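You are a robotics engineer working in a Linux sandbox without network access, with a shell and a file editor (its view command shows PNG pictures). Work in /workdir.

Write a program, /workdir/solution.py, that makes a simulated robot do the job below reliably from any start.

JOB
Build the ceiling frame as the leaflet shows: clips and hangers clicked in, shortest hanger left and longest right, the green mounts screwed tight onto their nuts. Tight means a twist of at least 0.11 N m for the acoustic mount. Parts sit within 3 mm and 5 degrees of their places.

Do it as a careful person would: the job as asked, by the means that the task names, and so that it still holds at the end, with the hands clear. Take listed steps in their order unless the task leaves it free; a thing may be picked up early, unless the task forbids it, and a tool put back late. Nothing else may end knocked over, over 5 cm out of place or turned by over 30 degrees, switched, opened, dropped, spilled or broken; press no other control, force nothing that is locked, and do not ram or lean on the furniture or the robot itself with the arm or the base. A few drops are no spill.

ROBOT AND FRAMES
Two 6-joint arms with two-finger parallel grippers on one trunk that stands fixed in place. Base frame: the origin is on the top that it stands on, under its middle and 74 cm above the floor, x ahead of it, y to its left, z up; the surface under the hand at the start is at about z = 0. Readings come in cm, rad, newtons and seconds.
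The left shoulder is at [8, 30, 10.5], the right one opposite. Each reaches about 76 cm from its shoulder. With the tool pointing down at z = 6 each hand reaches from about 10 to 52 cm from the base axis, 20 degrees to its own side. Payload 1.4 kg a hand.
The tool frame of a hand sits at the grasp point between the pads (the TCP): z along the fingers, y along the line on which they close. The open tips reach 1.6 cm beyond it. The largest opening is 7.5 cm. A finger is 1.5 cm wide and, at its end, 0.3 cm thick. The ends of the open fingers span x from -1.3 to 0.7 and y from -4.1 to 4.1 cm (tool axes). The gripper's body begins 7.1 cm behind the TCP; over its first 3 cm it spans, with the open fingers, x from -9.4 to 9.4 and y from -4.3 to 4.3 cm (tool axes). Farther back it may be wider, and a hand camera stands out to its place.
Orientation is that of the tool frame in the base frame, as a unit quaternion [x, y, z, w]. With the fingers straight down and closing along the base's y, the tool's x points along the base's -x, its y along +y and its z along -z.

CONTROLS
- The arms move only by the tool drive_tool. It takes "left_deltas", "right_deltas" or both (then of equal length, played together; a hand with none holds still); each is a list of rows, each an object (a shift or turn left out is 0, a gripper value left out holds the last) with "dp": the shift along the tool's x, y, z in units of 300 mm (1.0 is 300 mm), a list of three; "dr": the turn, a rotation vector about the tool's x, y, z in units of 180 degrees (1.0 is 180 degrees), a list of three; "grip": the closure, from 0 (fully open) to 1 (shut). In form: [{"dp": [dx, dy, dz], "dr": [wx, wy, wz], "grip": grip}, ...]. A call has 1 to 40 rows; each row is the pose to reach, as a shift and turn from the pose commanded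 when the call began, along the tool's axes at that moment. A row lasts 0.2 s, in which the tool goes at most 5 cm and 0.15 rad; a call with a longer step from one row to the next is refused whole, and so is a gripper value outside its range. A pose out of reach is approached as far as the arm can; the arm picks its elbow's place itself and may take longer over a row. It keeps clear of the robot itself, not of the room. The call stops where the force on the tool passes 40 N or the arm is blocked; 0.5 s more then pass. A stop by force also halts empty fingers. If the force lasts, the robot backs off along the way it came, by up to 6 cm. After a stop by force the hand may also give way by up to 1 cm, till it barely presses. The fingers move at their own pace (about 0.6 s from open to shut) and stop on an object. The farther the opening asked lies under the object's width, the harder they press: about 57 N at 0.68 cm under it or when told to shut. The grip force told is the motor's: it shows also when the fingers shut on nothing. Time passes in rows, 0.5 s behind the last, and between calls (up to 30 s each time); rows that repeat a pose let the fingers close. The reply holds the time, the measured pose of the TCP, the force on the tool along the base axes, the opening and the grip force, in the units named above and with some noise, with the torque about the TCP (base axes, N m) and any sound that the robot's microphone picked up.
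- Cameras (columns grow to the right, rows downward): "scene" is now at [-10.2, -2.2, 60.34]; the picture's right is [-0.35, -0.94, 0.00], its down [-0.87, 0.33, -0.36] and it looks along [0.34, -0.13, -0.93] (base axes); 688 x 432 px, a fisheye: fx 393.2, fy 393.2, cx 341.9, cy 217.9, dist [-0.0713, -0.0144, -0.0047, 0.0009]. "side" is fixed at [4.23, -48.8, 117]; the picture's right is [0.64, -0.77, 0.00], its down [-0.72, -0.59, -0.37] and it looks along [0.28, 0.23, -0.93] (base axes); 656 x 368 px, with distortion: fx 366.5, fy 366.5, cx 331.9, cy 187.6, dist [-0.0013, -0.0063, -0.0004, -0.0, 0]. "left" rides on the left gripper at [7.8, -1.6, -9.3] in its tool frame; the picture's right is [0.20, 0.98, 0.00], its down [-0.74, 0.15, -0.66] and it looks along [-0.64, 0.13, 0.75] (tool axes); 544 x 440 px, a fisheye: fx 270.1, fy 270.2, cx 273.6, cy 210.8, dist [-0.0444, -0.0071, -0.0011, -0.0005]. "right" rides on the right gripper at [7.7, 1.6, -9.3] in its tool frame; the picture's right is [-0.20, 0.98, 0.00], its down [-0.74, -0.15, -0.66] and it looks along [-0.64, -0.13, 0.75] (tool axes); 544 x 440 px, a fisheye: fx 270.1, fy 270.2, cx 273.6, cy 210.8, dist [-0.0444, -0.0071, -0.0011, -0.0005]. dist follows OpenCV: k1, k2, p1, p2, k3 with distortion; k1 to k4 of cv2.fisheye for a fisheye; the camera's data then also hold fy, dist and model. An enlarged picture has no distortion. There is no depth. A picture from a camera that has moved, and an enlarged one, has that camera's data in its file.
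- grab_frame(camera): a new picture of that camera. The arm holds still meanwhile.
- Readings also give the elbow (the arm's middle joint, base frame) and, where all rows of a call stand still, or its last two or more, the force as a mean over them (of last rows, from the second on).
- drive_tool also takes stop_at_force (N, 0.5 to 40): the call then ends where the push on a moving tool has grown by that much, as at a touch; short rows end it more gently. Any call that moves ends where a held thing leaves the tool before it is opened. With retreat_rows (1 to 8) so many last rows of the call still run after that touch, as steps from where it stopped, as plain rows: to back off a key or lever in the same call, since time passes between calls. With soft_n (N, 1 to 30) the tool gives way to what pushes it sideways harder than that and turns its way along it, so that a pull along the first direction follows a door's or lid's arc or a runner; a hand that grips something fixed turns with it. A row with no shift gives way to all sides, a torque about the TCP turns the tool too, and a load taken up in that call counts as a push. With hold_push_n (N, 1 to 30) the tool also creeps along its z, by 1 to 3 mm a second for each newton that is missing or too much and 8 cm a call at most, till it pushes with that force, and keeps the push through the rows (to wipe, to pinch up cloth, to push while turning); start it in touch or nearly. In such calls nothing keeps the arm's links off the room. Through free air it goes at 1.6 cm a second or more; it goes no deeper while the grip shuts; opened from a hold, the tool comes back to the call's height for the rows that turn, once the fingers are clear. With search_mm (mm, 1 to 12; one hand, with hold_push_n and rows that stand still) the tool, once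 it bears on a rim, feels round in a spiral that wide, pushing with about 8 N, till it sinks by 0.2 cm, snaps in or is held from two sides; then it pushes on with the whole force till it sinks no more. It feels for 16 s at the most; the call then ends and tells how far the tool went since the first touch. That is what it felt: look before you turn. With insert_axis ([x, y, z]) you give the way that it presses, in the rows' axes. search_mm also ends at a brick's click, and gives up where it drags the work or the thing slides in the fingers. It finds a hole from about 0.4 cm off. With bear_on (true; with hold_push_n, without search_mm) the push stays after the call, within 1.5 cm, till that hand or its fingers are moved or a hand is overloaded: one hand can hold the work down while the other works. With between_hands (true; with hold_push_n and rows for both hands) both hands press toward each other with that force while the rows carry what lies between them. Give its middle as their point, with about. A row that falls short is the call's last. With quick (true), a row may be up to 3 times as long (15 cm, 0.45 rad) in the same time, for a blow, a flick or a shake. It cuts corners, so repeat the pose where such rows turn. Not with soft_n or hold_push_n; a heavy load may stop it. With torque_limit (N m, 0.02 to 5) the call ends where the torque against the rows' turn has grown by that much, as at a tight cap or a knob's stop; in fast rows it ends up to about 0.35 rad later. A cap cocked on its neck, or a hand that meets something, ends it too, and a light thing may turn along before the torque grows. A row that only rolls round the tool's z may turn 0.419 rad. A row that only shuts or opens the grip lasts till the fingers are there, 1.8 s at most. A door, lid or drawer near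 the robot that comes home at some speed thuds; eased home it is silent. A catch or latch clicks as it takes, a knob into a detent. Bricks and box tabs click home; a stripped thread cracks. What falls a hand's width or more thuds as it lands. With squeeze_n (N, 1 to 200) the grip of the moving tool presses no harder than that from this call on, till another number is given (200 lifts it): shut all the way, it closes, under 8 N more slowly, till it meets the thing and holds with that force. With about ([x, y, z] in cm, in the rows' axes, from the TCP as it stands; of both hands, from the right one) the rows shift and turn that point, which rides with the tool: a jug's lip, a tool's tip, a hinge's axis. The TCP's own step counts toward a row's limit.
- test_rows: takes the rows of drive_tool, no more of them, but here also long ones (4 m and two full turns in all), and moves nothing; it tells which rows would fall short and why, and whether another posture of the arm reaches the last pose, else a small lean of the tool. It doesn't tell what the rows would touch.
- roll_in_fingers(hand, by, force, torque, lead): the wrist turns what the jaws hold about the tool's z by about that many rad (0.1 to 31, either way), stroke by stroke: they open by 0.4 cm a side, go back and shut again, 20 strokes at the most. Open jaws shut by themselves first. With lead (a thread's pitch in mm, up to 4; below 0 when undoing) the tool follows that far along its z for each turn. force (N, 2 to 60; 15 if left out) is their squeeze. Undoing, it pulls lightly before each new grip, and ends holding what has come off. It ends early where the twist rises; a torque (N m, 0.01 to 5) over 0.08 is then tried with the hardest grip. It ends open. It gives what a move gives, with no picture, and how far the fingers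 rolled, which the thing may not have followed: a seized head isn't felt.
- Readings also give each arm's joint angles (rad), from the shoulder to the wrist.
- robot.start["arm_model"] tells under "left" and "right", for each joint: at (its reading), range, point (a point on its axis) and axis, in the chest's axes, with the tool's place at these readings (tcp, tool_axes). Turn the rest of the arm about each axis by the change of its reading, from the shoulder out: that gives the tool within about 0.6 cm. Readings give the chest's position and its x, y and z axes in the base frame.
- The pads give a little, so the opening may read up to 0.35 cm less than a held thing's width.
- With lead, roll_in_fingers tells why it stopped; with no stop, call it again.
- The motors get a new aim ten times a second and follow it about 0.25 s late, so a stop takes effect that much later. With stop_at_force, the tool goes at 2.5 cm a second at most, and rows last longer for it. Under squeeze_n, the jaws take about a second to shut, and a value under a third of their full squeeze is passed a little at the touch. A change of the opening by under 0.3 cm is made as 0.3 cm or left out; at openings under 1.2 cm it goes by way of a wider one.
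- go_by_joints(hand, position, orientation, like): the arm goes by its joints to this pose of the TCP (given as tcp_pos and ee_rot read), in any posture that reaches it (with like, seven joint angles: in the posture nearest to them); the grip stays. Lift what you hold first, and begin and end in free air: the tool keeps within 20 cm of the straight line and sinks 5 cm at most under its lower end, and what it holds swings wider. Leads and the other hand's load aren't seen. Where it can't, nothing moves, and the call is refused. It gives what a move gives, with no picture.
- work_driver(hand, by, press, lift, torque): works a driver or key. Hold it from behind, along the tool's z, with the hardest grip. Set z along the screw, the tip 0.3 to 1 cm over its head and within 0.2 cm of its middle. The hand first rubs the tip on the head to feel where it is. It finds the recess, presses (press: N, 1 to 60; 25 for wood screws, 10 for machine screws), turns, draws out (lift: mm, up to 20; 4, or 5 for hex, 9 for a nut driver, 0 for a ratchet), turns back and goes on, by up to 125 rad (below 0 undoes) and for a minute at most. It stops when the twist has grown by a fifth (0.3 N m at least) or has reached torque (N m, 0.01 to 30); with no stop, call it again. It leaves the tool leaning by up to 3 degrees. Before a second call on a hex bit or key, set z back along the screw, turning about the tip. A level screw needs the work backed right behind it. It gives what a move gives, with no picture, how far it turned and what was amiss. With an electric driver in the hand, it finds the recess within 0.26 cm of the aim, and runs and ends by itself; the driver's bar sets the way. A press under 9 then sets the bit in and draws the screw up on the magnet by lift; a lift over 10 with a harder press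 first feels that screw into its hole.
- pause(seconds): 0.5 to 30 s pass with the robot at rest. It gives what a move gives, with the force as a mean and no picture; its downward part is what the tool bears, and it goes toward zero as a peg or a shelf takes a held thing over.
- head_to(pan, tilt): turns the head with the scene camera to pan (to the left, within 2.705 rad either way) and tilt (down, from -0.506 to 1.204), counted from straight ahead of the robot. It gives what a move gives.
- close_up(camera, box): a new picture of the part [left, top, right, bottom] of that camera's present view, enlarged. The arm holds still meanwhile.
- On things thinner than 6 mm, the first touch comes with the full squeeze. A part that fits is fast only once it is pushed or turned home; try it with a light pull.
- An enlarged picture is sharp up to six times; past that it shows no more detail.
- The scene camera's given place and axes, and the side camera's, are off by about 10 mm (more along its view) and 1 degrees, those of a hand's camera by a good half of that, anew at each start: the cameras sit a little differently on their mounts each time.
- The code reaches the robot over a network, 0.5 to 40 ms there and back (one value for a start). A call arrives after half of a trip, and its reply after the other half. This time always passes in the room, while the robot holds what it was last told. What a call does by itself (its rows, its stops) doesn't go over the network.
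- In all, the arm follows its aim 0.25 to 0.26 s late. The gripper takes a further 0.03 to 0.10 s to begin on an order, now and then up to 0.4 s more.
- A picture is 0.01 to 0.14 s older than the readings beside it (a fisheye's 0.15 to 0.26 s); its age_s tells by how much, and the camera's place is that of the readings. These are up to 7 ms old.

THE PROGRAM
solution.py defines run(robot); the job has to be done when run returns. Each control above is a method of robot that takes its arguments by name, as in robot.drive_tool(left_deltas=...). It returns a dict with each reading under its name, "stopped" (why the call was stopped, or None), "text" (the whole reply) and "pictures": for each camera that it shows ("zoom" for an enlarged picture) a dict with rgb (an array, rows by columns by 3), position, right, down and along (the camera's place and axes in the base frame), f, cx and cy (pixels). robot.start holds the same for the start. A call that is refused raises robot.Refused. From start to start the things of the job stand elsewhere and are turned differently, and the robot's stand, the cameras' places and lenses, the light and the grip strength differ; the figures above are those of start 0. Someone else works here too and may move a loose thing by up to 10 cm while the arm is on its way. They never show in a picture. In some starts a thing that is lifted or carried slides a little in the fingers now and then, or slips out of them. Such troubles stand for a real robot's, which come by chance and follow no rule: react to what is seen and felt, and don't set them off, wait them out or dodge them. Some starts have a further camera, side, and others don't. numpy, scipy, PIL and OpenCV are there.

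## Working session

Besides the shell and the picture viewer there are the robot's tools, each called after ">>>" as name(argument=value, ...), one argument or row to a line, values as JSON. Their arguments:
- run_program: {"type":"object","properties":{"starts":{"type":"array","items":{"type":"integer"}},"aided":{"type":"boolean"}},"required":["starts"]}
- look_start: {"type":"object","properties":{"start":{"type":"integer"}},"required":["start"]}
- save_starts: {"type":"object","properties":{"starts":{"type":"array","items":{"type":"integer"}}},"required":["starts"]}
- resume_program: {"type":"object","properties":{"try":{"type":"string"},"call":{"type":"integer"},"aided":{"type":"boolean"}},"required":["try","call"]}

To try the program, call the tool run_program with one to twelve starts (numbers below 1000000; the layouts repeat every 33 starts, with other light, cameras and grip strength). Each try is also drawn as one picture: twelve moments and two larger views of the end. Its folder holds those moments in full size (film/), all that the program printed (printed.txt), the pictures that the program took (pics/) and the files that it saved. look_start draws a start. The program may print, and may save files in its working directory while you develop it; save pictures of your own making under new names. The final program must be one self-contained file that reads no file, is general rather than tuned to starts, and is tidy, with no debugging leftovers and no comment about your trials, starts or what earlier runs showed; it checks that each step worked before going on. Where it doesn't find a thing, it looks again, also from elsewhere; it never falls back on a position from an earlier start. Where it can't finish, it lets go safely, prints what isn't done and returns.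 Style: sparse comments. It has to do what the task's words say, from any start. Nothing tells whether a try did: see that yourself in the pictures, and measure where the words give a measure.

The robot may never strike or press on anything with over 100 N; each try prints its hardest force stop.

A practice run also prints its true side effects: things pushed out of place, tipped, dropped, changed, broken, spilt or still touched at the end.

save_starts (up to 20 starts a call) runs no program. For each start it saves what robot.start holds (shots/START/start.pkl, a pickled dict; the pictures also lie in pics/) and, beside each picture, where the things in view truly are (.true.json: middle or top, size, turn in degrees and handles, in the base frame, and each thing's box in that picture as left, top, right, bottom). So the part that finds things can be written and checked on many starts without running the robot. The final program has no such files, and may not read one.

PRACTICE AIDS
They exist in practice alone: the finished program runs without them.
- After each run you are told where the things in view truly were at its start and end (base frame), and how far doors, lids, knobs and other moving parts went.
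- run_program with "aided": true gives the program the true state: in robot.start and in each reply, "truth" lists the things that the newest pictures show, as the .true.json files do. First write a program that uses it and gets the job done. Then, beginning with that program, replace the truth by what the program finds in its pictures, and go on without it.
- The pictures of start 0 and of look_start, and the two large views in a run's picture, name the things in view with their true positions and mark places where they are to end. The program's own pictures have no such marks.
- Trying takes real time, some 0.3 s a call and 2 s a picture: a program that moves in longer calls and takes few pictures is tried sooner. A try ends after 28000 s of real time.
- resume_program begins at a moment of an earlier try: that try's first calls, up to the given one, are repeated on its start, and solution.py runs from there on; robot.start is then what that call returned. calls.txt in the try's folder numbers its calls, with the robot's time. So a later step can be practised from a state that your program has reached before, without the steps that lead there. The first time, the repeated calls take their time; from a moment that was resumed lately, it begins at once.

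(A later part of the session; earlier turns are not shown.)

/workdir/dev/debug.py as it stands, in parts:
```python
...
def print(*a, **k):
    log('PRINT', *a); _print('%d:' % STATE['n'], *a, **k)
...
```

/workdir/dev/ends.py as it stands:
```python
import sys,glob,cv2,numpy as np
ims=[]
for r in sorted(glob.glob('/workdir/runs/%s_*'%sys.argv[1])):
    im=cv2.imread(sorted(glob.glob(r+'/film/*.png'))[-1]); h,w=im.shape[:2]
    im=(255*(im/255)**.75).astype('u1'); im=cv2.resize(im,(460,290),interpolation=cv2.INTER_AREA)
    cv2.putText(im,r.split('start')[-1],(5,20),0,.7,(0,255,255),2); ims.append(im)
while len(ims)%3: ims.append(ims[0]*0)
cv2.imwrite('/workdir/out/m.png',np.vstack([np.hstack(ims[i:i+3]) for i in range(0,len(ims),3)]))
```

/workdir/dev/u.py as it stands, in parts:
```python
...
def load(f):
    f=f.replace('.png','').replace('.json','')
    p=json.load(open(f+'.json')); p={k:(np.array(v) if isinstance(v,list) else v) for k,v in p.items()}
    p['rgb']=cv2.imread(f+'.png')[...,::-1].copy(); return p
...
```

>>> run_program(
  starts=[593,596,598,601,604,606,608,610,613,615,618,622],
)

```text
start 593: the program ran to its end; ended at 1943 s after 1129 calls; force stops 0; side effects: none; picture: runs/069_start593/film.png
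truly, at the start (base frame, cm): long channel middle [34.2, -30.2, 0.9], turned -1.0 degrees; long channel middle [36.5, -38.5, 0.9], turned 1.0 degrees; short channel middle [21.3, 14.9, 0.9], turned 179.0 degrees; short channel middle [38.2, 24.3, 0.9], turned 4.0 degrees; short channel middle [28.2, 36.3, 0.9], turned 0.0 degrees; saddle clip middle [22.9, -48.3, 1.6], turned -82.0 degrees; saddle clip middle [16.0, -62.2, 1.6], turned 166.0 degrees; saddle clip middle [30.3, -46.8, 1.6], turned -91.0 degrees; saddle clip middle [25.0, -58.2, 1.6], turned -47.0 degrees; saddle clip middle [47.9, -48.9, 1.6], turned -124.0 degrees; saddle clip middle [56.2, -60.8, 1.6], turned -171.0 degrees; short hanger middle [35.6, 44.6, 1.3], turned 179.0 degrees; medium hanger middle [47.5, 41.0, 1.3], turned 81.0 degrees; long hanger middle [19.6, 46.2, 1.0], turned 53.0 degrees; acoustic mount middle [57.5, 18.6, 1.5], turned -48.0 degrees; acoustic mount middle [56.3, 27.2, 1.5], turned -121.0 degrees
truly, at the end (base frame, cm): long channel middle [28.8, -7.0, 2.1], turned 90.0 degrees; long channel middle [43.2, -7.0, 2.1], turned 90.0 degrees; short channel middle [36.0, -17.5, 3.9], turned 180.0 degrees; short channel middle [36.0, -7.0, 3.9], turned 0.0 degrees; short channel middle [36.0, 3.5, 3.9], turned 0.0 degrees; saddle clip middle [28.8, -17.5, 3.5], turned -90.0 degrees; saddle clip middle [43.2, -17.5, 3.5], turned -89.0 degrees; saddle clip middle [28.8, -7.0, 3.5], turned -89.0 degrees; saddle clip middle [28.8, 3.5, 3.5], turned 90.0 degrees; saddle clip middle [43.2, -7.0, 3.5], turned -90.0 degrees; saddle clip middle [43.2, 3.5, 3.5], turned -90.0 degrees; short hanger middle [36.0, 3.5, 7.0], turned 180.0 degrees; medium hanger middle [36.0,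 -7.0, 8.0], turned -1.0 degrees; long hanger middle [36.0, -17.5, 9.0], turned 0.0 degrees; acoustic mount middle [36.0, 3.5, 11.0], turned -62.0 degrees; acoustic mount middle [36.0, -7.0, 13.0], turned 117.0 degrees
Setback: the long channel is gone
Setback: the long channel is gone
Setback: the clip does not go in
Setback: the short hanger is gone
The ceiling frame is built.

start 596: the program ran to its end; ended at 2073 s after 1246 calls; force stops 0; side effects: none; picture: runs/069_start596/film.png
truly, at the start (base frame, cm): long channel middle [28.2, -24.1, 0.9], turned 9.0 degrees; long channel middle [29.7, -34.3, 0.9], turned -2.0 degrees; short channel middle [14.1, -6.1, 0.9], turned 82.0 degrees; short channel middle [22.3, 21.0, 0.9], turned 12.0 degrees; short channel middle [36.6, 36.2, 0.9], turned -4.0 degrees; saddle clip middle [16.6, -49.6, 1.6], turned -125.0 degrees; saddle clip middle [22.9, -58.5, 1.6], turned -149.0 degrees; saddle clip middle [34.9, -50.6, 1.6], turned 21.0 degrees; saddle clip middle [25.0, -50.0, 1.6], turned -116.0 degrees; saddle clip middle [51.0, -37.6, 1.6], turned -80.0 degrees; saddle clip middle [53.4, -47.1, 1.6], turned 157.0 degrees; short hanger middle [38.0, 47.2, 1.3], turned -28.0 degrees; medium hanger middle [27.9, 50.5, 1.3], turned -110.0 degrees; long hanger middle [18.1, 45.4, 1.0], turned -52.0 degrees; acoustic mount middle [44.0, 20.5, 1.5], turned 54.0 degrees; acoustic mount middle [46.3, 28.3, 1.5], turned -105.0 degrees
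truly, at the end (base frame, cm): long channel middle [28.9, -2.0, 2.1], turned 90.0 degrees; long channel middle [43.2, -2.0, 2.1], turned 90.0 degrees; short channel middle [36.0, -12.5, 3.9], turned 0.0 degrees; short channel middle [36.0, -2.0, 3.9], turned 0.0 degrees; short channel middle [36.0, 8.5, 3.9], turned 0.0 degrees; saddle clip middle [28.9, -12.5, 3.5], turned -90.0 degrees; saddle clip middle [43.2, -12.5, 3.5], turned -90.0 degrees; saddle clip middle [28.9, 8.5, 3.5], turned 90.0 degrees; saddle clip middle [28.9, -2.0, 3.5], turned -90.0 degrees; saddle clip middle [43.2, -2.0, 3.5], turned -90.0 degrees; saddle clip middle [43.2, 8.5, 3.5], turned -89.0 degrees; short hanger middle [36.0, 8.5, 7.0], turned 179.0 degrees; medium hanger middle [36.0, -2.0, 8.0], turned 0.0 degrees; long hanger middle [36.0, -12.5, 9.0], turned -1.0 degrees; acoustic mount middle [36.0, 8.5, 11.0], turned -23.0 degrees; acoustic mount middle [36.0, -2.0, 13.0], turned -61.0 degrees
Setback: the short channel does not go in
Setback: the clip does not go in
Setback: the mount is gone
The ceiling frame is built.

start 598: the program ran to its end; ended at 1959 s after 1120 calls; force stops 0; side effects: none; picture: runs/069_start598/film.png
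truly, at the start (base frame, cm): long channel middle [27.5, -40.4, 0.9], turned 176.0 degrees; long channel middle [39.3, -49.5, 0.9], turned -1.0 degrees; short channel middle [33.0, 4.9, 0.9], turned -2.0 degrees; short channel middle [39.5, 14.3, 0.9], turned -3.0 degrees; short channel middle [30.5, 21.3, 0.9], turned 0.0 degrees; saddle clip middle [15.6, -48.8, 1.6], turned -103.0 degrees; saddle clip middle [25.0, -63.1, 1.6], turned -55.0 degrees; saddle clip middle [32.9, -57.0, 1.6], turned -69.0 degrees; saddle clip middle [44.1, -71.9, 1.6], turned -71.0 degrees; saddle clip middle [41.0, -58.4, 1.6], turned -98.0 degrees; saddle clip middle [49.5, -59.0, 1.6], turned -5.0 degrees; short hanger middle [18.5, 38.5, 1.3], turned 175.0 degrees; medium hanger middle [54.9, 37.1, 1.3], turned 106.0 degrees; long hanger middle [11.0, 16.6, 1.0], turned -162.0 degrees; acoustic mount middle [55.4, 6.5, 1.5], turned -7.0 degrees; acoustic mount middle [61.2, 13.1, 1.5], turned -152.0 degrees
truly, at the end (base frame, cm): long channel middle [28.8, -17.0, 2.1], turned -90.0 degrees; long channel middle [43.2, -17.0, 2.1], turned 90.0 degrees; short channel middle [36.0, -27.5, 3.9], turned 0.0 degrees; short channel middle [36.0, -6.5, 3.9], turned 0.0 degrees; short channel middle [36.0, -17.0, 3.9], turned 180.0 degrees; saddle clip middle [28.8, -27.5, 3.5], turned -90.0 degrees; saddle clip middle [28.8, -17.0, 3.5], turned -90.0 degrees; saddle clip middle [28.8, -6.5, 3.5], turned -90.0 degrees; saddle clip middle [43.2, -17.0, 3.5], turned -89.0 degrees; saddle clip middle [43.2, -27.5, 3.5], turned -90.0 degrees; saddle clip middle [43.2, -6.5, 3.5], turned 90.0 degrees; short hanger middle [36.0, -6.5, 7.0], turned -1.0 degrees; medium hanger middle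 [36.0, -17.0, 8.0], turned 0.0 degrees; long hanger middle [36.0, -27.5, 9.0], turned 0.0 degrees; acoustic mount middle [36.0, -6.5, 11.0], turned -56.0 degrees; acoustic mount middle [36.0, -17.0, 13.0], turned 84.0 degrees
Setback: the short channel is gone
Setback: the mount does not go in
The ceiling frame is built.

start 601: the program ran to its end; ended at 1992 s after 1211 calls; force stops 0; side effects: none; picture: runs/069_start601/film.png
truly, at the start (base frame, cm): long channel middle [21.0, -17.8, 0.9], turned -14.0 degrees; long channel middle [43.9, -28.9, 0.9], turned 0.0 degrees; short channel middle [33.9, 25.4, 0.9], turned 6.0 degrees; short channel middle [33.0, 34.5, 0.9], turned 0.0 degrees; short channel middle [38.2, 46.0, 0.9], turned 176.0 degrees; saddle clip middle [21.5, -39.0, 1.6], turned 3.0 degrees; saddle clip middle [10.8, -46.8, 1.6], turned -96.0 degrees; saddle clip middle [29.6, -41.3, 1.6], turned -129.0 degrees; saddle clip middle [27.5, -50.3, 1.6], turned -108.0 degrees; saddle clip middle [44.2, -47.2, 1.6], turned 171.0 degrees; saddle clip middle [53.5, -51.2, 1.6], turned 176.0 degrees; short hanger middle [34.5, 53.2, 1.3], turned -174.0 degrees; medium hanger middle [54.2, 55.1, 1.3], turned 148.0 degrees; long hanger middle [18.5, 47.1, 1.0], turned -121.0 degrees; acoustic mount middle [50.9, 30.4, 1.5], turned -71.0 degrees; acoustic mount middle [60.0, 32.5, 1.5], turned 45.0 degrees
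truly, at the end (base frame, cm): long channel middle [28.9, 3.0, 2.1], turned 90.0 degrees; long channel middle [43.2, 3.0, 2.1], turned 90.0 degrees; short channel middle [36.0, 3.0, 3.9], turned 0.0 degrees; short channel middle [36.0, 13.5, 3.9], turned 0.0 degrees; short channel middle [36.0, -7.5, 3.9], turned 180.0 degrees; saddle clip middle [43.2, -7.5, 3.5], turned 90.0 degrees; saddle clip middle [43.2, 13.5, 3.5], turned 90.0 degrees; saddle clip middle [28.9, 3.0, 3.5], turned -90.0 degrees; saddle clip middle [28.9, -7.5, 3.5], turned -90.0 degrees; saddle clip middle [28.8, 13.5, 3.5], turned -90.0 degrees; saddle clip middle [43.2, 3.0, 3.5], turned -90.0 degrees; short hanger middle [36.0, 13.5, 7.0], turned -179.0 degrees; medium hanger middle [36.0, 3.0, 8.0], turned 179.0 degrees; long hanger middle [36.0, -7.5, 9.0], turned 179.0 degrees; acoustic mount middle [36.0, 13.5, 11.0], turned -73.0 degrees; acoustic mount middle [36.0, 3.0, 13.0], turned -99.0 degrees
Setback: the mount does not go in
The ceiling frame is built.

start 604: the program ran to its end; ended at 2063 s after 1254 calls; force stops 0; side effects: none; picture: runs/069_start604/film.png
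truly, at the start (base frame, cm): long channel middle [35.6, -41.2, 0.9], turned 0.0 degrees; long channel middle [29.6, -49.1, 0.9], turned -6.0 degrees; short channel middle [35.4, 15.3, 0.9], turned 104.0 degrees; short channel middle [14.7, -4.2, 0.9], turned 108.0 degrees; short channel middle [12.3, 17.1, 0.9], turned 0.0 degrees; saddle clip middle [26.0, -62.0, 1.6], turned -75.0 degrees; saddle clip middle [19.2, -60.3, 1.6], turned 86.0 degrees; saddle clip middle [33.0, -57.6, 1.6], turned -91.0 degrees; saddle clip middle [26.1, -72.9, 1.6], turned 125.0 degrees; saddle clip middle [41.7, -58.2, 1.6], turned -109.0 degrees; saddle clip middle [52.7, -58.5, 1.6], turned 153.0 degrees; short hanger middle [35.5, 35.8, 1.3], turned -54.0 degrees; medium hanger middle [47.5, 36.0, 1.3], turned -71.0 degrees; long hanger middle [18.0, 27.6, 1.0], turned -44.0 degrees; acoustic mount middle [46.5, 8.2, 1.5], turned 140.0 degrees; acoustic mount middle [56.0, 12.4, 1.5], turned -19.0 degrees
truly, at the end (base frame, cm): long channel middle [43.2, -17.0, 2.1], turned 90.0 degrees; long channel middle [28.8, -17.0, 2.1], turned 90.0 degrees; short channel middle [36.0, -17.0, 3.9], turned 180.0 degrees; short channel middle [36.0, -27.5, 3.9], turned 0.0 degrees; short channel middle [36.0, -6.5, 3.9], turned 0.0 degrees; saddle clip middle [28.8, -6.5, 3.5], turned -90.0 degrees; saddle clip middle [28.8, -27.5, 3.5], turned 90.0 degrees; saddle clip middle [28.8, -17.0, 3.5], turned -90.0 degrees; saddle clip middle [43.2, -17.0, 3.5], turned -90.0 degrees; saddle clip middle [43.2, -27.5, 3.5], turned -90.0 degrees; saddle clip middle [43.2, -6.5, 3.5], turned -89.0 degrees; short hanger middle [36.0, -6.5, 7.0], turned 0.0 degrees; medium hanger middle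 [36.0, -17.0, 8.0], turned -1.0 degrees; long hanger middle [36.0, -27.5, 9.0], turned 0.0 degrees; acoustic mount middle [36.0, -6.5, 11.0], turned 134.0 degrees; acoustic mount middle [36.0, -17.0, 13.0], turned -13.0 degrees
Setback: the short channel is gone
Setback: the short channel does not go in
Setback: the short channel does not go in
The ceiling frame is built.

start 606: the program ran to its end; ended at 2001 s after 1199 calls; force stops 0; side effects: none; picture: runs/069_start606/film.png
truly, at the start (base frame, cm): long channel middle [35.6, 0.2, 0.9], turned 0.0 degrees; long channel middle [48.7, -7.9, 0.9], turned -6.0 degrees; short channel middle [31.2, 45.7, 0.9], turned 0.0 degrees; short channel middle [14.0, 55.0, 0.9], turned 3.0 degrees; short channel middle [33.0, 62.5, 0.9], turned -1.0 degrees; saddle clip middle [24.4, -9.9, 1.6], turned 7.0 degrees; saddle clip middle [23.7, -33.7, 1.6], turned -117.0 degrees; saddle clip middle [25.7, -19.2, 1.6], turned -98.0 degrees; saddle clip middle [36.4, -18.1, 1.6], turned -92.0 degrees; saddle clip middle [35.0, -29.0, 1.6], turned -59.0 degrees; saddle clip middle [52.8, -25.3, 1.6], turned -104.0 degrees; short hanger middle [31.7, 72.0, 1.3], turned 84.0 degrees; medium hanger middle [40.2, 71.7, 1.3], turned -159.0 degrees; long hanger middle [19.6, 73.8, 1.0], turned -161.0 degrees; acoustic mount middle [51.8, 53.7, 1.5], turned -57.0 degrees; acoustic mount middle [56.5, 61.9, 1.5], turned 20.0 degrees
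truly, at the end (base frame, cm): long channel middle [28.9, 23.0, 2.1], turned -90.0 degrees; long channel middle [43.2, 23.0, 2.1], turned -90.0 degrees; short channel middle [36.1, 33.5, 3.9], turned 0.0 degrees; short channel middle [36.0, 23.0, 3.9], turned 0.0 degrees; short channel middle [36.0, 12.5, 3.9], turned 0.0 degrees; saddle clip middle [28.9, 33.5, 3.5], turned 89.0 degrees; saddle clip middle [43.2, 12.5, 3.5], turned -90.0 degrees; saddle clip middle [28.9, 12.5, 3.5], turned 90.0 degrees; saddle clip middle [43.2, 33.5, 3.5], turned 89.0 degrees; saddle clip middle [28.9, 23.0, 3.5], turned -90.0 degrees; saddle clip middle [43.2, 23.0, 3.5], turned 90.0 degrees; short hanger middle [36.1, 33.5, 7.0], turned 0.0 degrees; medium hanger middle [36.0, 23.0, 8.0], turned 180.0 degrees; long hanger middle [36.0, 12.5, 9.0], turned -180.0 degrees; acoustic mount middle [36.1, 33.5, 11.0], turned -69.0 degrees; acoustic mount middle [36.0, 23.0, 13.0], turned -52.0 degrees
Setback: the short channel does not go in
Setback: the clip does not go in
Setback: the clip does not go in
Setback: the clip does not go in
Setback: the short hanger is gone
The ceiling frame is built.

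start 608: the program ran to its end; ended at 2009 s after 1233 calls; force stops 0; side effects: none; picture: runs/069_start608/film.png
truly, at the start (base frame, cm): long channel middle [31.4, -30.5, 0.9], turned 4.0 degrees; long channel middle [47.7, -38.7, 0.9], turned 177.0 degrees; short channel middle [16.2, 14.5, 0.9], turned -175.0 degrees; short channel middle [34.5, 22.4, 0.9], turned 0.0 degrees; short channel middle [28.3, 30.8, 0.9], turned 3.0 degrees; saddle clip middle [18.2, -47.8, 1.6], turned -111.0 degrees; saddle clip middle [26.4, -52.0, 1.6], turned 93.0 degrees; saddle clip middle [26.3, -42.9, 1.6], turned -3.0 degrees; saddle clip middle [28.3, -63.3, 1.6], turned -11.0 degrees; saddle clip middle [55.0, -50.9, 1.6], turned 103.0 degrees; saddle clip middle [41.0, -61.8, 1.6], turned 8.0 degrees; short hanger middle [35.8, 39.8, 1.3], turned 88.0 degrees; medium hanger middle [33.6, 48.9, 1.3], turned 153.0 degrees; long hanger middle [17.4, 42.6, 1.0], turned -124.0 degrees; acoustic mount middle [50.0, 16.2, 1.5], turned -94.0 degrees; acoustic mount middle [56.9, 19.8, 1.5], turned -29.0 degrees
truly, at the end (base frame, cm): long channel middle [28.8, -7.0, 2.1], turned 90.0 degrees; long channel middle [43.2, -7.0, 2.1], turned -90.0 degrees; short channel middle [36.0, -17.5, 3.9], turned 180.0 degrees; short channel middle [36.0, 3.5, 3.9], turned 0.0 degrees; short channel middle [36.0, -7.0, 3.9], turned 180.0 degrees; saddle clip middle [28.8, -7.0, 3.5], turned -90.0 degrees; saddle clip middle [43.2, -17.5, 3.5], turned 90.0 degrees; saddle clip middle [28.8, -17.5, 3.5], turned 90.0 degrees; saddle clip middle [28.8, 3.5, 3.5], turned 90.0 degrees; saddle clip middle [43.2, 3.5, 3.5], turned -90.0 degrees; saddle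 clip middle [43.2, -7.0, 3.5], turned 90.0 degrees; short hanger middle [36.0, 3.5, 7.0], turned 180.0 degrees; medium hanger middle [36.0, -7.0, 8.0], turned 0.0 degrees; long hanger middle [36.0, -17.5, 9.0], turned 0.0 degrees; acoustic mount middle [36.0, 3.5, 11.0], turned 110.0 degrees; acoustic mount middle [36.0, -7.0, 13.0], turned -117.0 degrees
Setback: the long channel does not go in
The ceiling frame is built.

start 610: the program ran to its end; ended at 2124 s after 1291 calls; force stops 0; side effects: none; picture: runs/069_start610/film.png
truly, at the start (base frame, cm): long channel middle [31.2, 1.1, 0.9], turned -1.0 degrees; long channel middle [39.1, -7.2, 0.9], turned -179.0 degrees; short channel middle [21.6, 42.7, 0.9], turned -171.0 degrees; short channel middle [29.0, 51.4, 0.9], turned 1.0 degrees; short channel middle [34.2, 59.8, 0.9], turned 2.0 degrees; saddle clip middle [11.3, -2.9, 1.6], turned 1.0 degrees; saddle clip middle [28.7, -15.5, 1.6], turned -62.0 degrees; saddle clip middle [43.0, -20.7, 1.6], turned -87.0 degrees; saddle clip middle [30.7, -30.5, 1.6], turned 114.0 degrees; saddle clip middle [59.9, -3.6, 1.6], turned 46.0 degrees; saddle clip middle [45.0, -29.3, 1.6], turned -105.0 degrees; short hanger middle [34.6, 78.9, 1.3], turned 159.0 degrees; medium hanger middle [31.2, 70.2, 1.3], turned 35.0 degrees; long hanger middle [14.4, 71.8, 1.0], turned -15.0 degrees; acoustic mount middle [45.8, 48.9, 1.5], turned -48.0 degrees; acoustic mount middle [56.7, 54.2, 1.5], turned -44.0 degrees
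truly, at the end (base frame, cm): long channel middle [28.8, 23.0, 2.1], turned -90.0 degrees; long channel middle [43.2, 23.0, 2.1], turned 90.0 degrees; short channel middle [36.1, 33.5, 3.9], turned 180.0 degrees; short channel middle [36.0, 23.0, 3.9], turned 0.0 degrees; short channel middle [36.0, 12.5, 3.9], turned 0.0 degrees; saddle clip middle [43.2, 23.0, 3.5], turned 90.0 degrees; saddle clip middle [28.8, 33.5, 3.5], turned -90.0 degrees; saddle clip middle [28.8, 23.0, 3.5], turned -90.0 degrees; saddle clip middle [28.8, 12.5, 3.5], turned -90.0 degrees; saddle clip middle [43.2, 12.5, 3.5], turned 90.0 degrees; saddle clip middle [43.2, 33.5, 3.5], turned -90.0 degrees; short hanger middle [36.1, 33.5, 7.0], turned -180.0 degrees; medium hanger middle [36.0, 23.0, 8.0], turned 0.0 degrees; long hanger middle [36.0, 12.5, 9.0], turned 180.0 degrees; acoustic mount middle [36.1, 33.5, 11.0], turned -71.0 degrees; acoustic mount middle [36.0, 23.0, 13.0], turned -100.0 degrees
Setback: the clip does not go in
Setback: the clip does not go in
The ceiling frame is built.

start 613: the program ran to its end; ended at 1153 s after 862 calls; force stops 0; side effects: none; picture: runs/069_start613/film.png
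truly, at the start (base frame, cm): long channel middle [32.6, -49.2, 0.9], turned -3.0 degrees; long channel middle [38.0, -58.2, 0.9], turned -2.0 degrees; short channel middle [21.2, -4.8, 0.9], turned 166.0 degrees; short channel middle [33.0, 4.5, 0.9], turned 0.0 degrees; short channel middle [18.0, 11.6, 0.9], turned 4.0 degrees; saddle clip middle [3.9, -56.1, 1.6], turned -84.0 degrees; saddle clip middle [13.0, -77.2, 1.6], turned 152.0 degrees; saddle clip middle [27.0, -68.9, 1.6], turned -122.0 degrees; saddle clip middle [32.8, -79.0, 1.6], turned -22.0 degrees; saddle clip middle [52.6, -65.7, 1.6], turned -101.0 degrees; saddle clip middle [43.5, -78.4, 1.6], turned -8.0 degrees; short hanger middle [33.6, 17.8, 1.3], turned -90.0 degrees; medium hanger middle [53.4, 17.7, 1.3], turned 123.0 degrees; long hanger middle [19.1, 27.0, 1.0], turned 70.0 degrees; acoustic mount middle [45.1, -6.4, 1.5], turned -138.0 degrees; acoustic mount middle [59.1, 8.5, 1.5], turned 55.0 degrees
truly, at the end (base frame, cm): long channel middle [28.8, -26.9, 2.1], turned 90.0 degrees; long channel middle [43.2, -26.9, 2.1], turned -90.0 degrees; short channel middle [35.9, -27.0, 3.9], turned 180.0 degrees; short channel middle [36.0, -37.5, 3.9], turned 0.0 degrees; short channel middle [35.9, -16.4, 3.9], turned 0.0 degrees; saddle clip middle [25.2, -53.0, 1.6], turned -50.0 degrees; saddle clip middle [43.2, -26.9, 3.5], turned -89.0 degrees; saddle clip middle [28.8, -37.4, 3.5], turned -90.0 degrees; saddle clip middle [28.8, -16.4, 3.5], turned 90.0 degrees; saddle clip middle [43.2, -16.4, 3.5], turned -90.0 degrees; saddle clip middle [44.2, -83.0, 1.6], turned -26.0 degrees; short hanger middle [33.6, 17.8, 1.3], turned -90.0 degrees; medium hanger middle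 [53.4, 17.7, 1.3], turned 123.0 degrees; long hanger middle [19.1, 27.0, 1.0], turned 70.0 degrees; acoustic mount middle [45.1, -6.4, 1.5], turned -138.0 degrees; acoustic mount middle [59.1, 8.5, 1.5], turned 55.0 degrees
Setback: the clip is gone
Not done: clip, clip, short hanger, medium hanger, long hanger, mount, mount, mount

start 615: the program ran to its end; ended at 2028 s after 1268 calls; force stops 0; side effects: none; picture: runs/069_start615/film.png
truly, at the start (base frame, cm): long channel middle [34.9, -51.0, 0.9], turned 1.0 degrees; long channel middle [41.0, -58.3, 0.9], turned 0.0 degrees; short channel middle [34.2, 1.7, 0.9], turned -178.0 degrees; short channel middle [10.4, 6.7, 0.9], turned 99.0 degrees; short channel middle [28.1, 9.1, 0.9], turned -4.0 degrees; saddle clip middle [23.9, -69.5, 1.6], turned -92.0 degrees; saddle clip middle [11.0, -80.3, 1.6], turned 46.0 degrees; saddle clip middle [20.6, -61.0, 1.6], turned -123.0 degrees; saddle clip middle [30.0, -83.3, 1.6], turned 63.0 degrees; saddle clip middle [53.8, -73.2, 1.6], turned -82.0 degrees; saddle clip middle [45.6, -72.8, 1.6], turned 174.0 degrees; short hanger middle [37.1, 26.6, 1.3], turned 129.0 degrees; medium hanger middle [49.7, 20.9, 1.3], turned 31.0 degrees; long hanger middle [17.7, 29.0, 1.0], turned 115.0 degrees; acoustic mount middle [53.1, -1.1, 1.5], turned -29.0 degrees; acoustic mount middle [52.0, 10.0, 1.5], turned -176.0 degrees
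truly, at the end (base frame, cm): long channel middle [28.8, -27.0, 2.1], turned -90.0 degrees; long channel middle [43.2, -27.0, 2.1], turned 90.0 degrees; short channel middle [36.0, -27.0, 3.9], turned 180.0 degrees; short channel middle [36.0, -37.5, 3.9], turned 0.0 degrees; short channel middle [36.0, -16.5, 3.9], turned 0.0 degrees; saddle clip middle [28.8, -37.5, 3.5], turned -90.0 degrees; saddle clip middle [43.2, -27.0, 3.5], turned 90.0 degrees; saddle clip middle [28.8, -27.0, 3.5], turned -89.0 degrees; saddle clip middle [28.8, -16.5, 3.5], turned 90.0 degrees; saddle clip middle [43.1, -16.5, 3.5], turned 91.0 degrees; saddle clip middle [43.2, -37.5, 3.5], turned -89.0 degrees; short hanger middle [36.0, -16.5, 7.0], turned 0.0 degrees; medium hanger middle [36.0, -27.0, 8.0], turned 0.0 degrees; long hanger middle [36.0, -37.5, 9.0], turned 0.0 degrees; acoustic mount middle [36.0, -16.5, 11.0], turned -35.0 degrees; acoustic mount middle [36.0, -27.0, 13.0], turned 18.0 degrees
Setback: the short channel does not go in
The ceiling frame is built.

start 618: the program ran to its end; ended at 2013 s after 1213 calls; force stops 0; side effects: none; picture: runs/069_start618/film.png
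truly, at the start (base frame, cm): long channel middle [25.0, 2.5, 0.9], turned 161.0 degrees; long channel middle [33.9, -9.8, 0.9], turned -2.0 degrees; short channel middle [36.5, 46.1, 0.9], turned 0.0 degrees; short channel middle [33.9, 54.3, 0.9], turned -2.0 degrees; short channel middle [35.3, 63.6, 0.9], turned 10.0 degrees; saddle clip middle [16.1, -17.8, 1.6], turned -99.0 degrees; saddle clip middle [24.4, -23.2, 1.6], turned -34.0 degrees; saddle clip middle [36.0, -17.7, 1.6], turned -102.0 degrees; saddle clip middle [25.3, -30.7, 1.6], turned 165.0 degrees; saddle clip middle [59.2, -19.4, 1.6], turned 163.0 degrees; saddle clip middle [50.7, -30.3, 1.6], turned 164.0 degrees; short hanger middle [21.1, 73.7, 1.3], turned -81.0 degrees; medium hanger middle [35.9, 77.0, 1.3], turned 51.0 degrees; long hanger middle [7.2, 69.1, 1.0], turned 13.0 degrees; acoustic mount middle [62.8, 48.7, 1.5], turned 163.0 degrees; acoustic mount middle [50.4, 52.8, 1.5], turned 72.0 degrees
truly, at the end (base frame, cm): long channel middle [28.8, 23.0, 2.1], turned 90.0 degrees; long channel middle [43.2, 23.0, 2.1], turned -90.0 degrees; short channel middle [36.0, 33.5, 3.9], turned 0.0 degrees; short channel middle [36.0, 23.0, 3.9], turned 0.0 degrees; short channel middle [36.0, 12.5, 3.9], turned 0.0 degrees; saddle clip middle [43.1, 33.5, 3.5], turned -90.0 degrees; saddle clip middle [28.8, 23.0, 3.5], turned -90.0 degrees; saddle clip middle [28.8, 33.5, 3.5], turned -90.0 degrees; saddle clip middle [28.8, 12.5, 3.5], turned 90.0 degrees; saddle clip middle [43.2, 12.5, 3.5], turned -90.0 degrees; saddle clip middle [43.2, 23.0, 3.5], turned 90.0 degrees; short hanger middle [36.0, 33.5, 7.0], turned 180.0 degrees; medium hanger middle [36.0, 23.0,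 8.0], turned 0.0 degrees; long hanger middle [36.0, 12.5, 9.0], turned -180.0 degrees; acoustic mount middle [36.0, 33.5, 11.0], turned 117.0 degrees; acoustic mount middle [36.0, 23.0, 13.0], turned 28.0 degrees
Setback: the clip does not click in
Setback: the clip does not click in
Setback: the clip is gone
The ceiling frame is built.

start 622: the program ran to its end; ended at 1972 s after 1164 calls; force stops 0; side effects: none; picture: runs/069_start622/film.png
truly, at the start (base frame, cm): long channel middle [24.6, -9.8, 0.9], turned 5.0 degrees; long channel middle [28.9, -18.3, 0.9], turned 2.0 degrees; short channel middle [32.5, 35.6, 0.9], turned 0.0 degrees; short channel middle [22.3, 42.9, 0.9], turned -177.0 degrees; short channel middle [33.8, 50.9, 0.9], turned 2.0 degrees; saddle clip middle [26.8, -28.5, 1.6], turned -59.0 degrees; saddle clip middle [26.2, -38.5, 1.6], turned 17.0 degrees; saddle clip middle [35.0, -29.6, 1.6], turned 58.0 degrees; saddle clip middle [47.0, -35.7, 1.6], turned 104.0 degrees; saddle clip middle [52.5, -16.1, 1.6], turned 14.0 degrees; saddle clip middle [38.6, -38.4, 1.6], turned -25.0 degrees; short hanger middle [35.0, 63.1, 1.3], turned -126.0 degrees; medium hanger middle [46.9, 61.9, 1.3], turned -111.0 degrees; long hanger middle [15.3, 61.2, 1.0], turned 93.0 degrees; acoustic mount middle [67.1, 40.6, 1.5], turned -177.0 degrees; acoustic mount middle [49.9, 39.0, 1.5], turned -89.0 degrees
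truly, at the end (base frame, cm): long channel middle [28.8, 13.0, 2.1], turned 90.0 degrees; long channel middle [43.2, 13.0, 2.1], turned 90.0 degrees; short channel middle [36.0, 13.1, 3.9], turned 0.0 degrees; short channel middle [36.0, 23.5, 3.9], turned 180.0 degrees; short channel middle [36.0, 2.5, 3.9], turned 0.0 degrees; saddle clip middle [28.8, 2.5, 3.5], turned -90.0 degrees; saddle clip middle [43.2, 23.5, 3.5], turned 90.0 degrees; saddle clip middle [28.8, 23.5, 3.5], turned -91.0 degrees; saddle clip middle [43.2, 2.5, 3.5], turned 90.0 degrees; saddle clip middle [43.2, 13.0, 3.5], turned 90.0 degrees; saddle clip middle [28.8, 13.0, 3.5], turned -90.0 degrees; short hanger middle [36.0, 23.5, 7.0], turned 180.0 degrees; medium hanger middle [36.0, 13.1, 8.0], turned -180.0 degrees; long hanger middle [36.0, 2.5, 9.0], turned -180.0 degrees; acoustic mount middle [36.0, 23.5, 11.0], turned 170.0 degrees; acoustic mount middle [36.0, 13.1, 13.0], turned -130.0 degrees
Setback: the mount does not get tight
The ceiling frame is built.
```

```bash
cd /workdir; python3 dev/ends.py 069; awk '{printf "%s:%d:%s ", $1,$2,substr($4,1,1)}' runs/069_start613/calls.txt | cut -d' ' -f380-; python3 - <<'E'
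import json,glob
fs=sorted(glob.glob('/workdir/runs/069_start613/pics/*_zoom.json'),key=lambda f:int(f.split('/')[-1].split('_')[0]))
for f in fs:
    n=int(f.split('/')[-1].split('_')[0])
    if n>440:
        d=json.load(open(f)); print(n,[round(x) for x in d['position']],end=' ')
E
```

```text
380:574:d 381:575:c 382:576:d 383:577:d 384:578:d 385:580:d 386:581:d 387:581:c 388:586:d 389:586:c 390:588:d 391:589:d 392:590:d 393:591:d 394:591:c 395:595:d 396:596:d 397:597:d 398:598:d 399:599:d 400:600:d 401:601:d 402:602:d 403:603:d 404:605:d 405:606:d 406:608:d 407:611:d 408:612:d 409:614:d 410:617:d 411:618:h 412:619:c 413:621:d 414:621:c 415:623:d 416:624:d 417:624:c 418:626:d 419:627:d 420:628:d 421:630:d 422:630:c 423:637:d 424:637:c 425:638:d 426:639:d 427:640:d 428:641:d 429:642:d 430:643:d 431:644:d 432:645:d 433:647:d 434:649:d 435:649:c 436:651:d 437:651:c 438:653:d 439:654:d 440:656:d 441:656:c 442:658:d 443:658:c 444:660:d 445:661:d 446:661:c 447:666:d 448:667:d 449:668:d 450:669:d 451:670:d 452:671:d 453:672:d 454:674:d 455:675:d 456:678:d 457:680:d 458:681:d 459:686:d 460:687:h 461:687:c 462:690:d 463:690:c 464:692:d 465:692:c 466:694:d 467:695:d 468:697:d 469:699:d 470:699:c 471:701:d 472:701:c 473:702:d 474:703:d 475:704:d 476:705:d 477:706:d 478:707:d 479:708:d 480:709:d 481:710:d 482:711:d 483:713:d 484:716:d 485:716:c 486:717:d 487:718:d 488:718:c 489:720:d 490:722:d 491:724:d 492:724:c 493:726:d 494:726:c 495:727:d 496:729:d 497:730:d 498:731:d 499:732:d 500:733:d 501:733:d 502:734:d 503:736:d 504:737:d 505:740:d 506:740:c 507:742:d 508:743:d 509:743:c 510:745:d 511:747:d 512:748:d 513:748:c 514:751:d 515:751:c 516:752:d 517:753:d 518:754:d 519:755:d 520:756:d 521:757:d 522:758:d 523:759:d 524:760:d 525:762:d 526:764:d 527:765:c 528:766:d 529:767:d 530:768:c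 531:770:d 532:770:d 533:772:d 534:774:d 535:774:c 536:776:d 537:776:c 538:778:d 539:779:d 540:780:d 541:781:d 542:782:d 543:783:d 544:783:d 545:784:d 546:785:d 547:786:d 548:788:d 549:791:d 550:791:c 551:793:d 552:794:d 553:794:c 554:796:d 555:797:d 556:798:d 557:799:d 558:800:d 559:802:d 560:802:c 561:805:d 562:805:c 563:806:d 564:808:d 565:809:d 566:809:d 567:810:d 568:811:d 569:812:d 570:814:d 571:817:d 572:817:c 573:819:d 574:820:d 575:820:c 576:822:d 577:823:d 578:825:d 579:826:d 580:826:c 581:829:d 582:829:c 583:830:d 584:832:d 585:832:d 586:833:d 587:834:d 588:835:d 589:836:d 590:837:d 591:838:d 592:839:d 593:841:d 594:844:d 595:844:c 596:846:d 597:847:d 598:847:c 599:849:d 600:850:d 601:852:d 602:852:c 603:854:d 604:854:c 605:855:d 606:857:d 607:858:d 608:858:d 609:859:d 610:860:d 611:861:d 612:862:d 613:863:d 614:865:d 615:868:d 616:868:c 617:869:d 618:871:d 619:871:c 620:873:d 621:874:d 622:875:d 623:876:d 624:877:d 625:879:d 626:879:c 627:881:d 628:881:c 629:883:d 630:883:d 631:884:d 632:885:d 633:886:d 634:887:d 635:888:d 636:889:d 637:890:d 638:891:d 639:893:d 640:896:d 641:896:c 642:898:d 643:899:d 644:899:c 645:901:d 646:902:d 647:904:d 648:904:c 649:906:d 650:906:c 651:908:d 652:909:d 653:910:d 654:911:d 655:912:d 656:913:d 657:914:d 658:915:d 659:916:d 660:918:d 661:920:d 662:920:c 663:922:d 664:923:d 665:923:c 666:925:d 667:926:d 668:927:d 669:929:d 670:929:c 671:931:d 672:931:c 673:932:d 674:934:d 675:935:d 676:936:d 677:937:d 678:938:d 679:939:d 680:940:d 681:941:d 682:942:d 683:944:d 684:946:d 685:946:c 686:948:d 687:949:d 688:949:c 689:951:d 690:952:d 691:953:d 692:954:d 693:956:d 694:957:d 695:957:c 696:959:d 697:959:c 698:961:d 699:962:d 700:963:d 701:964:d 702:965:d 703:965:d 704:966:d 705:967:d 706:968:d 707:969:d 708:971:d 709:974:d 710:974:c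 711:976:d 712:977:d 713:977:c 714:979:d 715:980:d 716:982:d 717:982:c 718:984:d 719:984:c 720:986:d 721:987:d 722:988:d 723:989:d 724:990:d 725:991:d 726:992:d 727:993:d 728:995:d 729:998:d 730:998:c 731:1000:d 732:1001:d 733:1001:c 734:1003:d 735:1005:d 736:1006:d 737:1006:c 738:1009:d 739:1009:c 740:1010:d 741:1012:d 742:1013:d 743:1014:d 744:1014:d 745:1015:d 746:1016:d 747:1017:d 748:1018:d 749:1019:d 750:1020:d 751:1022:d 752:1025:d 753:1025:c 754:1027:d 755:1028:d 756:1028:c 757:1030:d 758:1031:d 759:1033:d 760:1033:c 761:1035:d 762:1035:c 763:1037:d 764:1038:d 765:1039:d 766:1040:d 767:1041:d 768:1042:d 769:1043:d 770:1044:d 771:1045:d 772:1046:d 773:1048:d 774:1051:d 775:1051:c 776:1053:d 777:1054:d 778:1054:c 779:1056:d 780:1057:d 781:1058:d 782:1060:d 783:1061:d 784:1061:c 785:1063:d 786:1063:c 787:1064:d 788:1066:d 789:1067:d 790:1068:d 791:1069:d 792:1070:d 793:1071:d 794:1072:d 795:1073:d 796:1075:d 797:1077:d 798:1077:c 799:1079:d 800:1080:d 801:1080:c 802:1082:d 803:1084:d 804:1085:d 805:1085:c 806:1088:d 807:1088:c 808:1089:d 809:1090:d 810:1091:d 811:1092:d 812:1093:d 813:1094:d 814:1095:d 815:1096:d 816:1097:d 817:1098:d 818:1100:d 819:1102:d 820:1102:c 821:1104:d 822:1105:d 823:1105:c 824:1107:d 825:1108:d 826:1110:d 827:1112:d 828:1112:c 829:1114:d 830:1114:c 831:1115:d 832:1117:d 833:1118:d 834:1119:d 835:1120:d 836:1121:d 837:1122:d 838:1123:d 839:1124:d 840:1125:d 841:1128:d 842:1128:c 843:1130:d 844:1131:d 845:1131:c 846:1133:d 847:1135:d 848:1136:d 849:1137:c 850:1139:d 851:1139:c 852:1140:d 853:1141:d 854:1142:d 855:1143:d 856:1144:d 857:1145:d 858:1146:d 859:1147:d 860:1148:d 861:1150:d 862:1153:d 
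457 [-10, -7, 64] 459 [39, -66, 8] 462 [39, -67, 6] 467 [38, -68, 8] 470 [17, 2, 7] 481 [21, 1, 16] 483 [22, 1, 14] 487 [22, 1, 15] 489 [20, -15, 18] 492 [20, -15, 17] 508 [-10, -7, 64] 510 [27, -76, 6] 512 [29, -76, 4] 517 [31, -76, 7] 519 [31, -76, 5] 533 [28, -76, 6] 536 [29, -76, 5] 540 [31, -76, 7] 542 [31, -76, 5] 554 [29, -76, 6] 557 [29, -76, 5] 562 [31, -76, 7] 564 [31, -76, 4] 576 [29, -76, 6] 579 [29, -76, 4] 584 [31, -76, 7] 586 [31, -76, 5] 600 [28, -75, 6] 603 [29, -77, 5] 610 [31, -76, 7] 612 [31, -76, 5] 622 [28, -76, 6] 625 [29, -76, 4] 631 [31, -76, 7] 633 [31, -76, 5] 646 [28, -76, 6] 649 [29, -76, 5] 653 [31, -76, 7] 655 [31, -76, 4] 667 [29, -76, 6] 671 [29, -76, 5] 678 [31, -76, 7] 680 [31, -76, 5] 693 [29, -76, 6] 696 [29, -76, 4] 700 [32, -76, 7] 702 [31, -76, 5] 715 [29, -76, 6] 718 [30, -76, 5] 723 [32, -77, 7] 725 [31, -76, 4] 738 [29, -76, 6] 741 [29, -77, 4] 748 [32, -76, 7] 750 [31, -76, 5] 764 [29, -76, 6] 767 [30, -77, 4] 771 [32, -77, 7] 773 [31, -76, 4] 784 [29, -76, 6] 787 [30, -77, 5] 791 [32, -77, 7] 793 [31, -76, 4] 808 [29, -77, 6] 811 [30, -78, 4] 815 [32, -78, 7] 817 [31, -77, 4] 830 [29, -77, 6] 833 [30, -77, 4] 839 [32, -77, 8] 841 [32, -77, 5] 854 [30, -77, 6] 857 [30, -77, 4] 861 [33, -77, 7] 863 [32, -77, 5] 876 [30, -76, 6] 879 [31, -77, 5] 884 [33, -77, 7] 886 [32, -77, 4] 898 [30, -76, 6] 902 [31, -77, 4] 906 [33, -77, 7] 908 [32, -77, 4] 
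```

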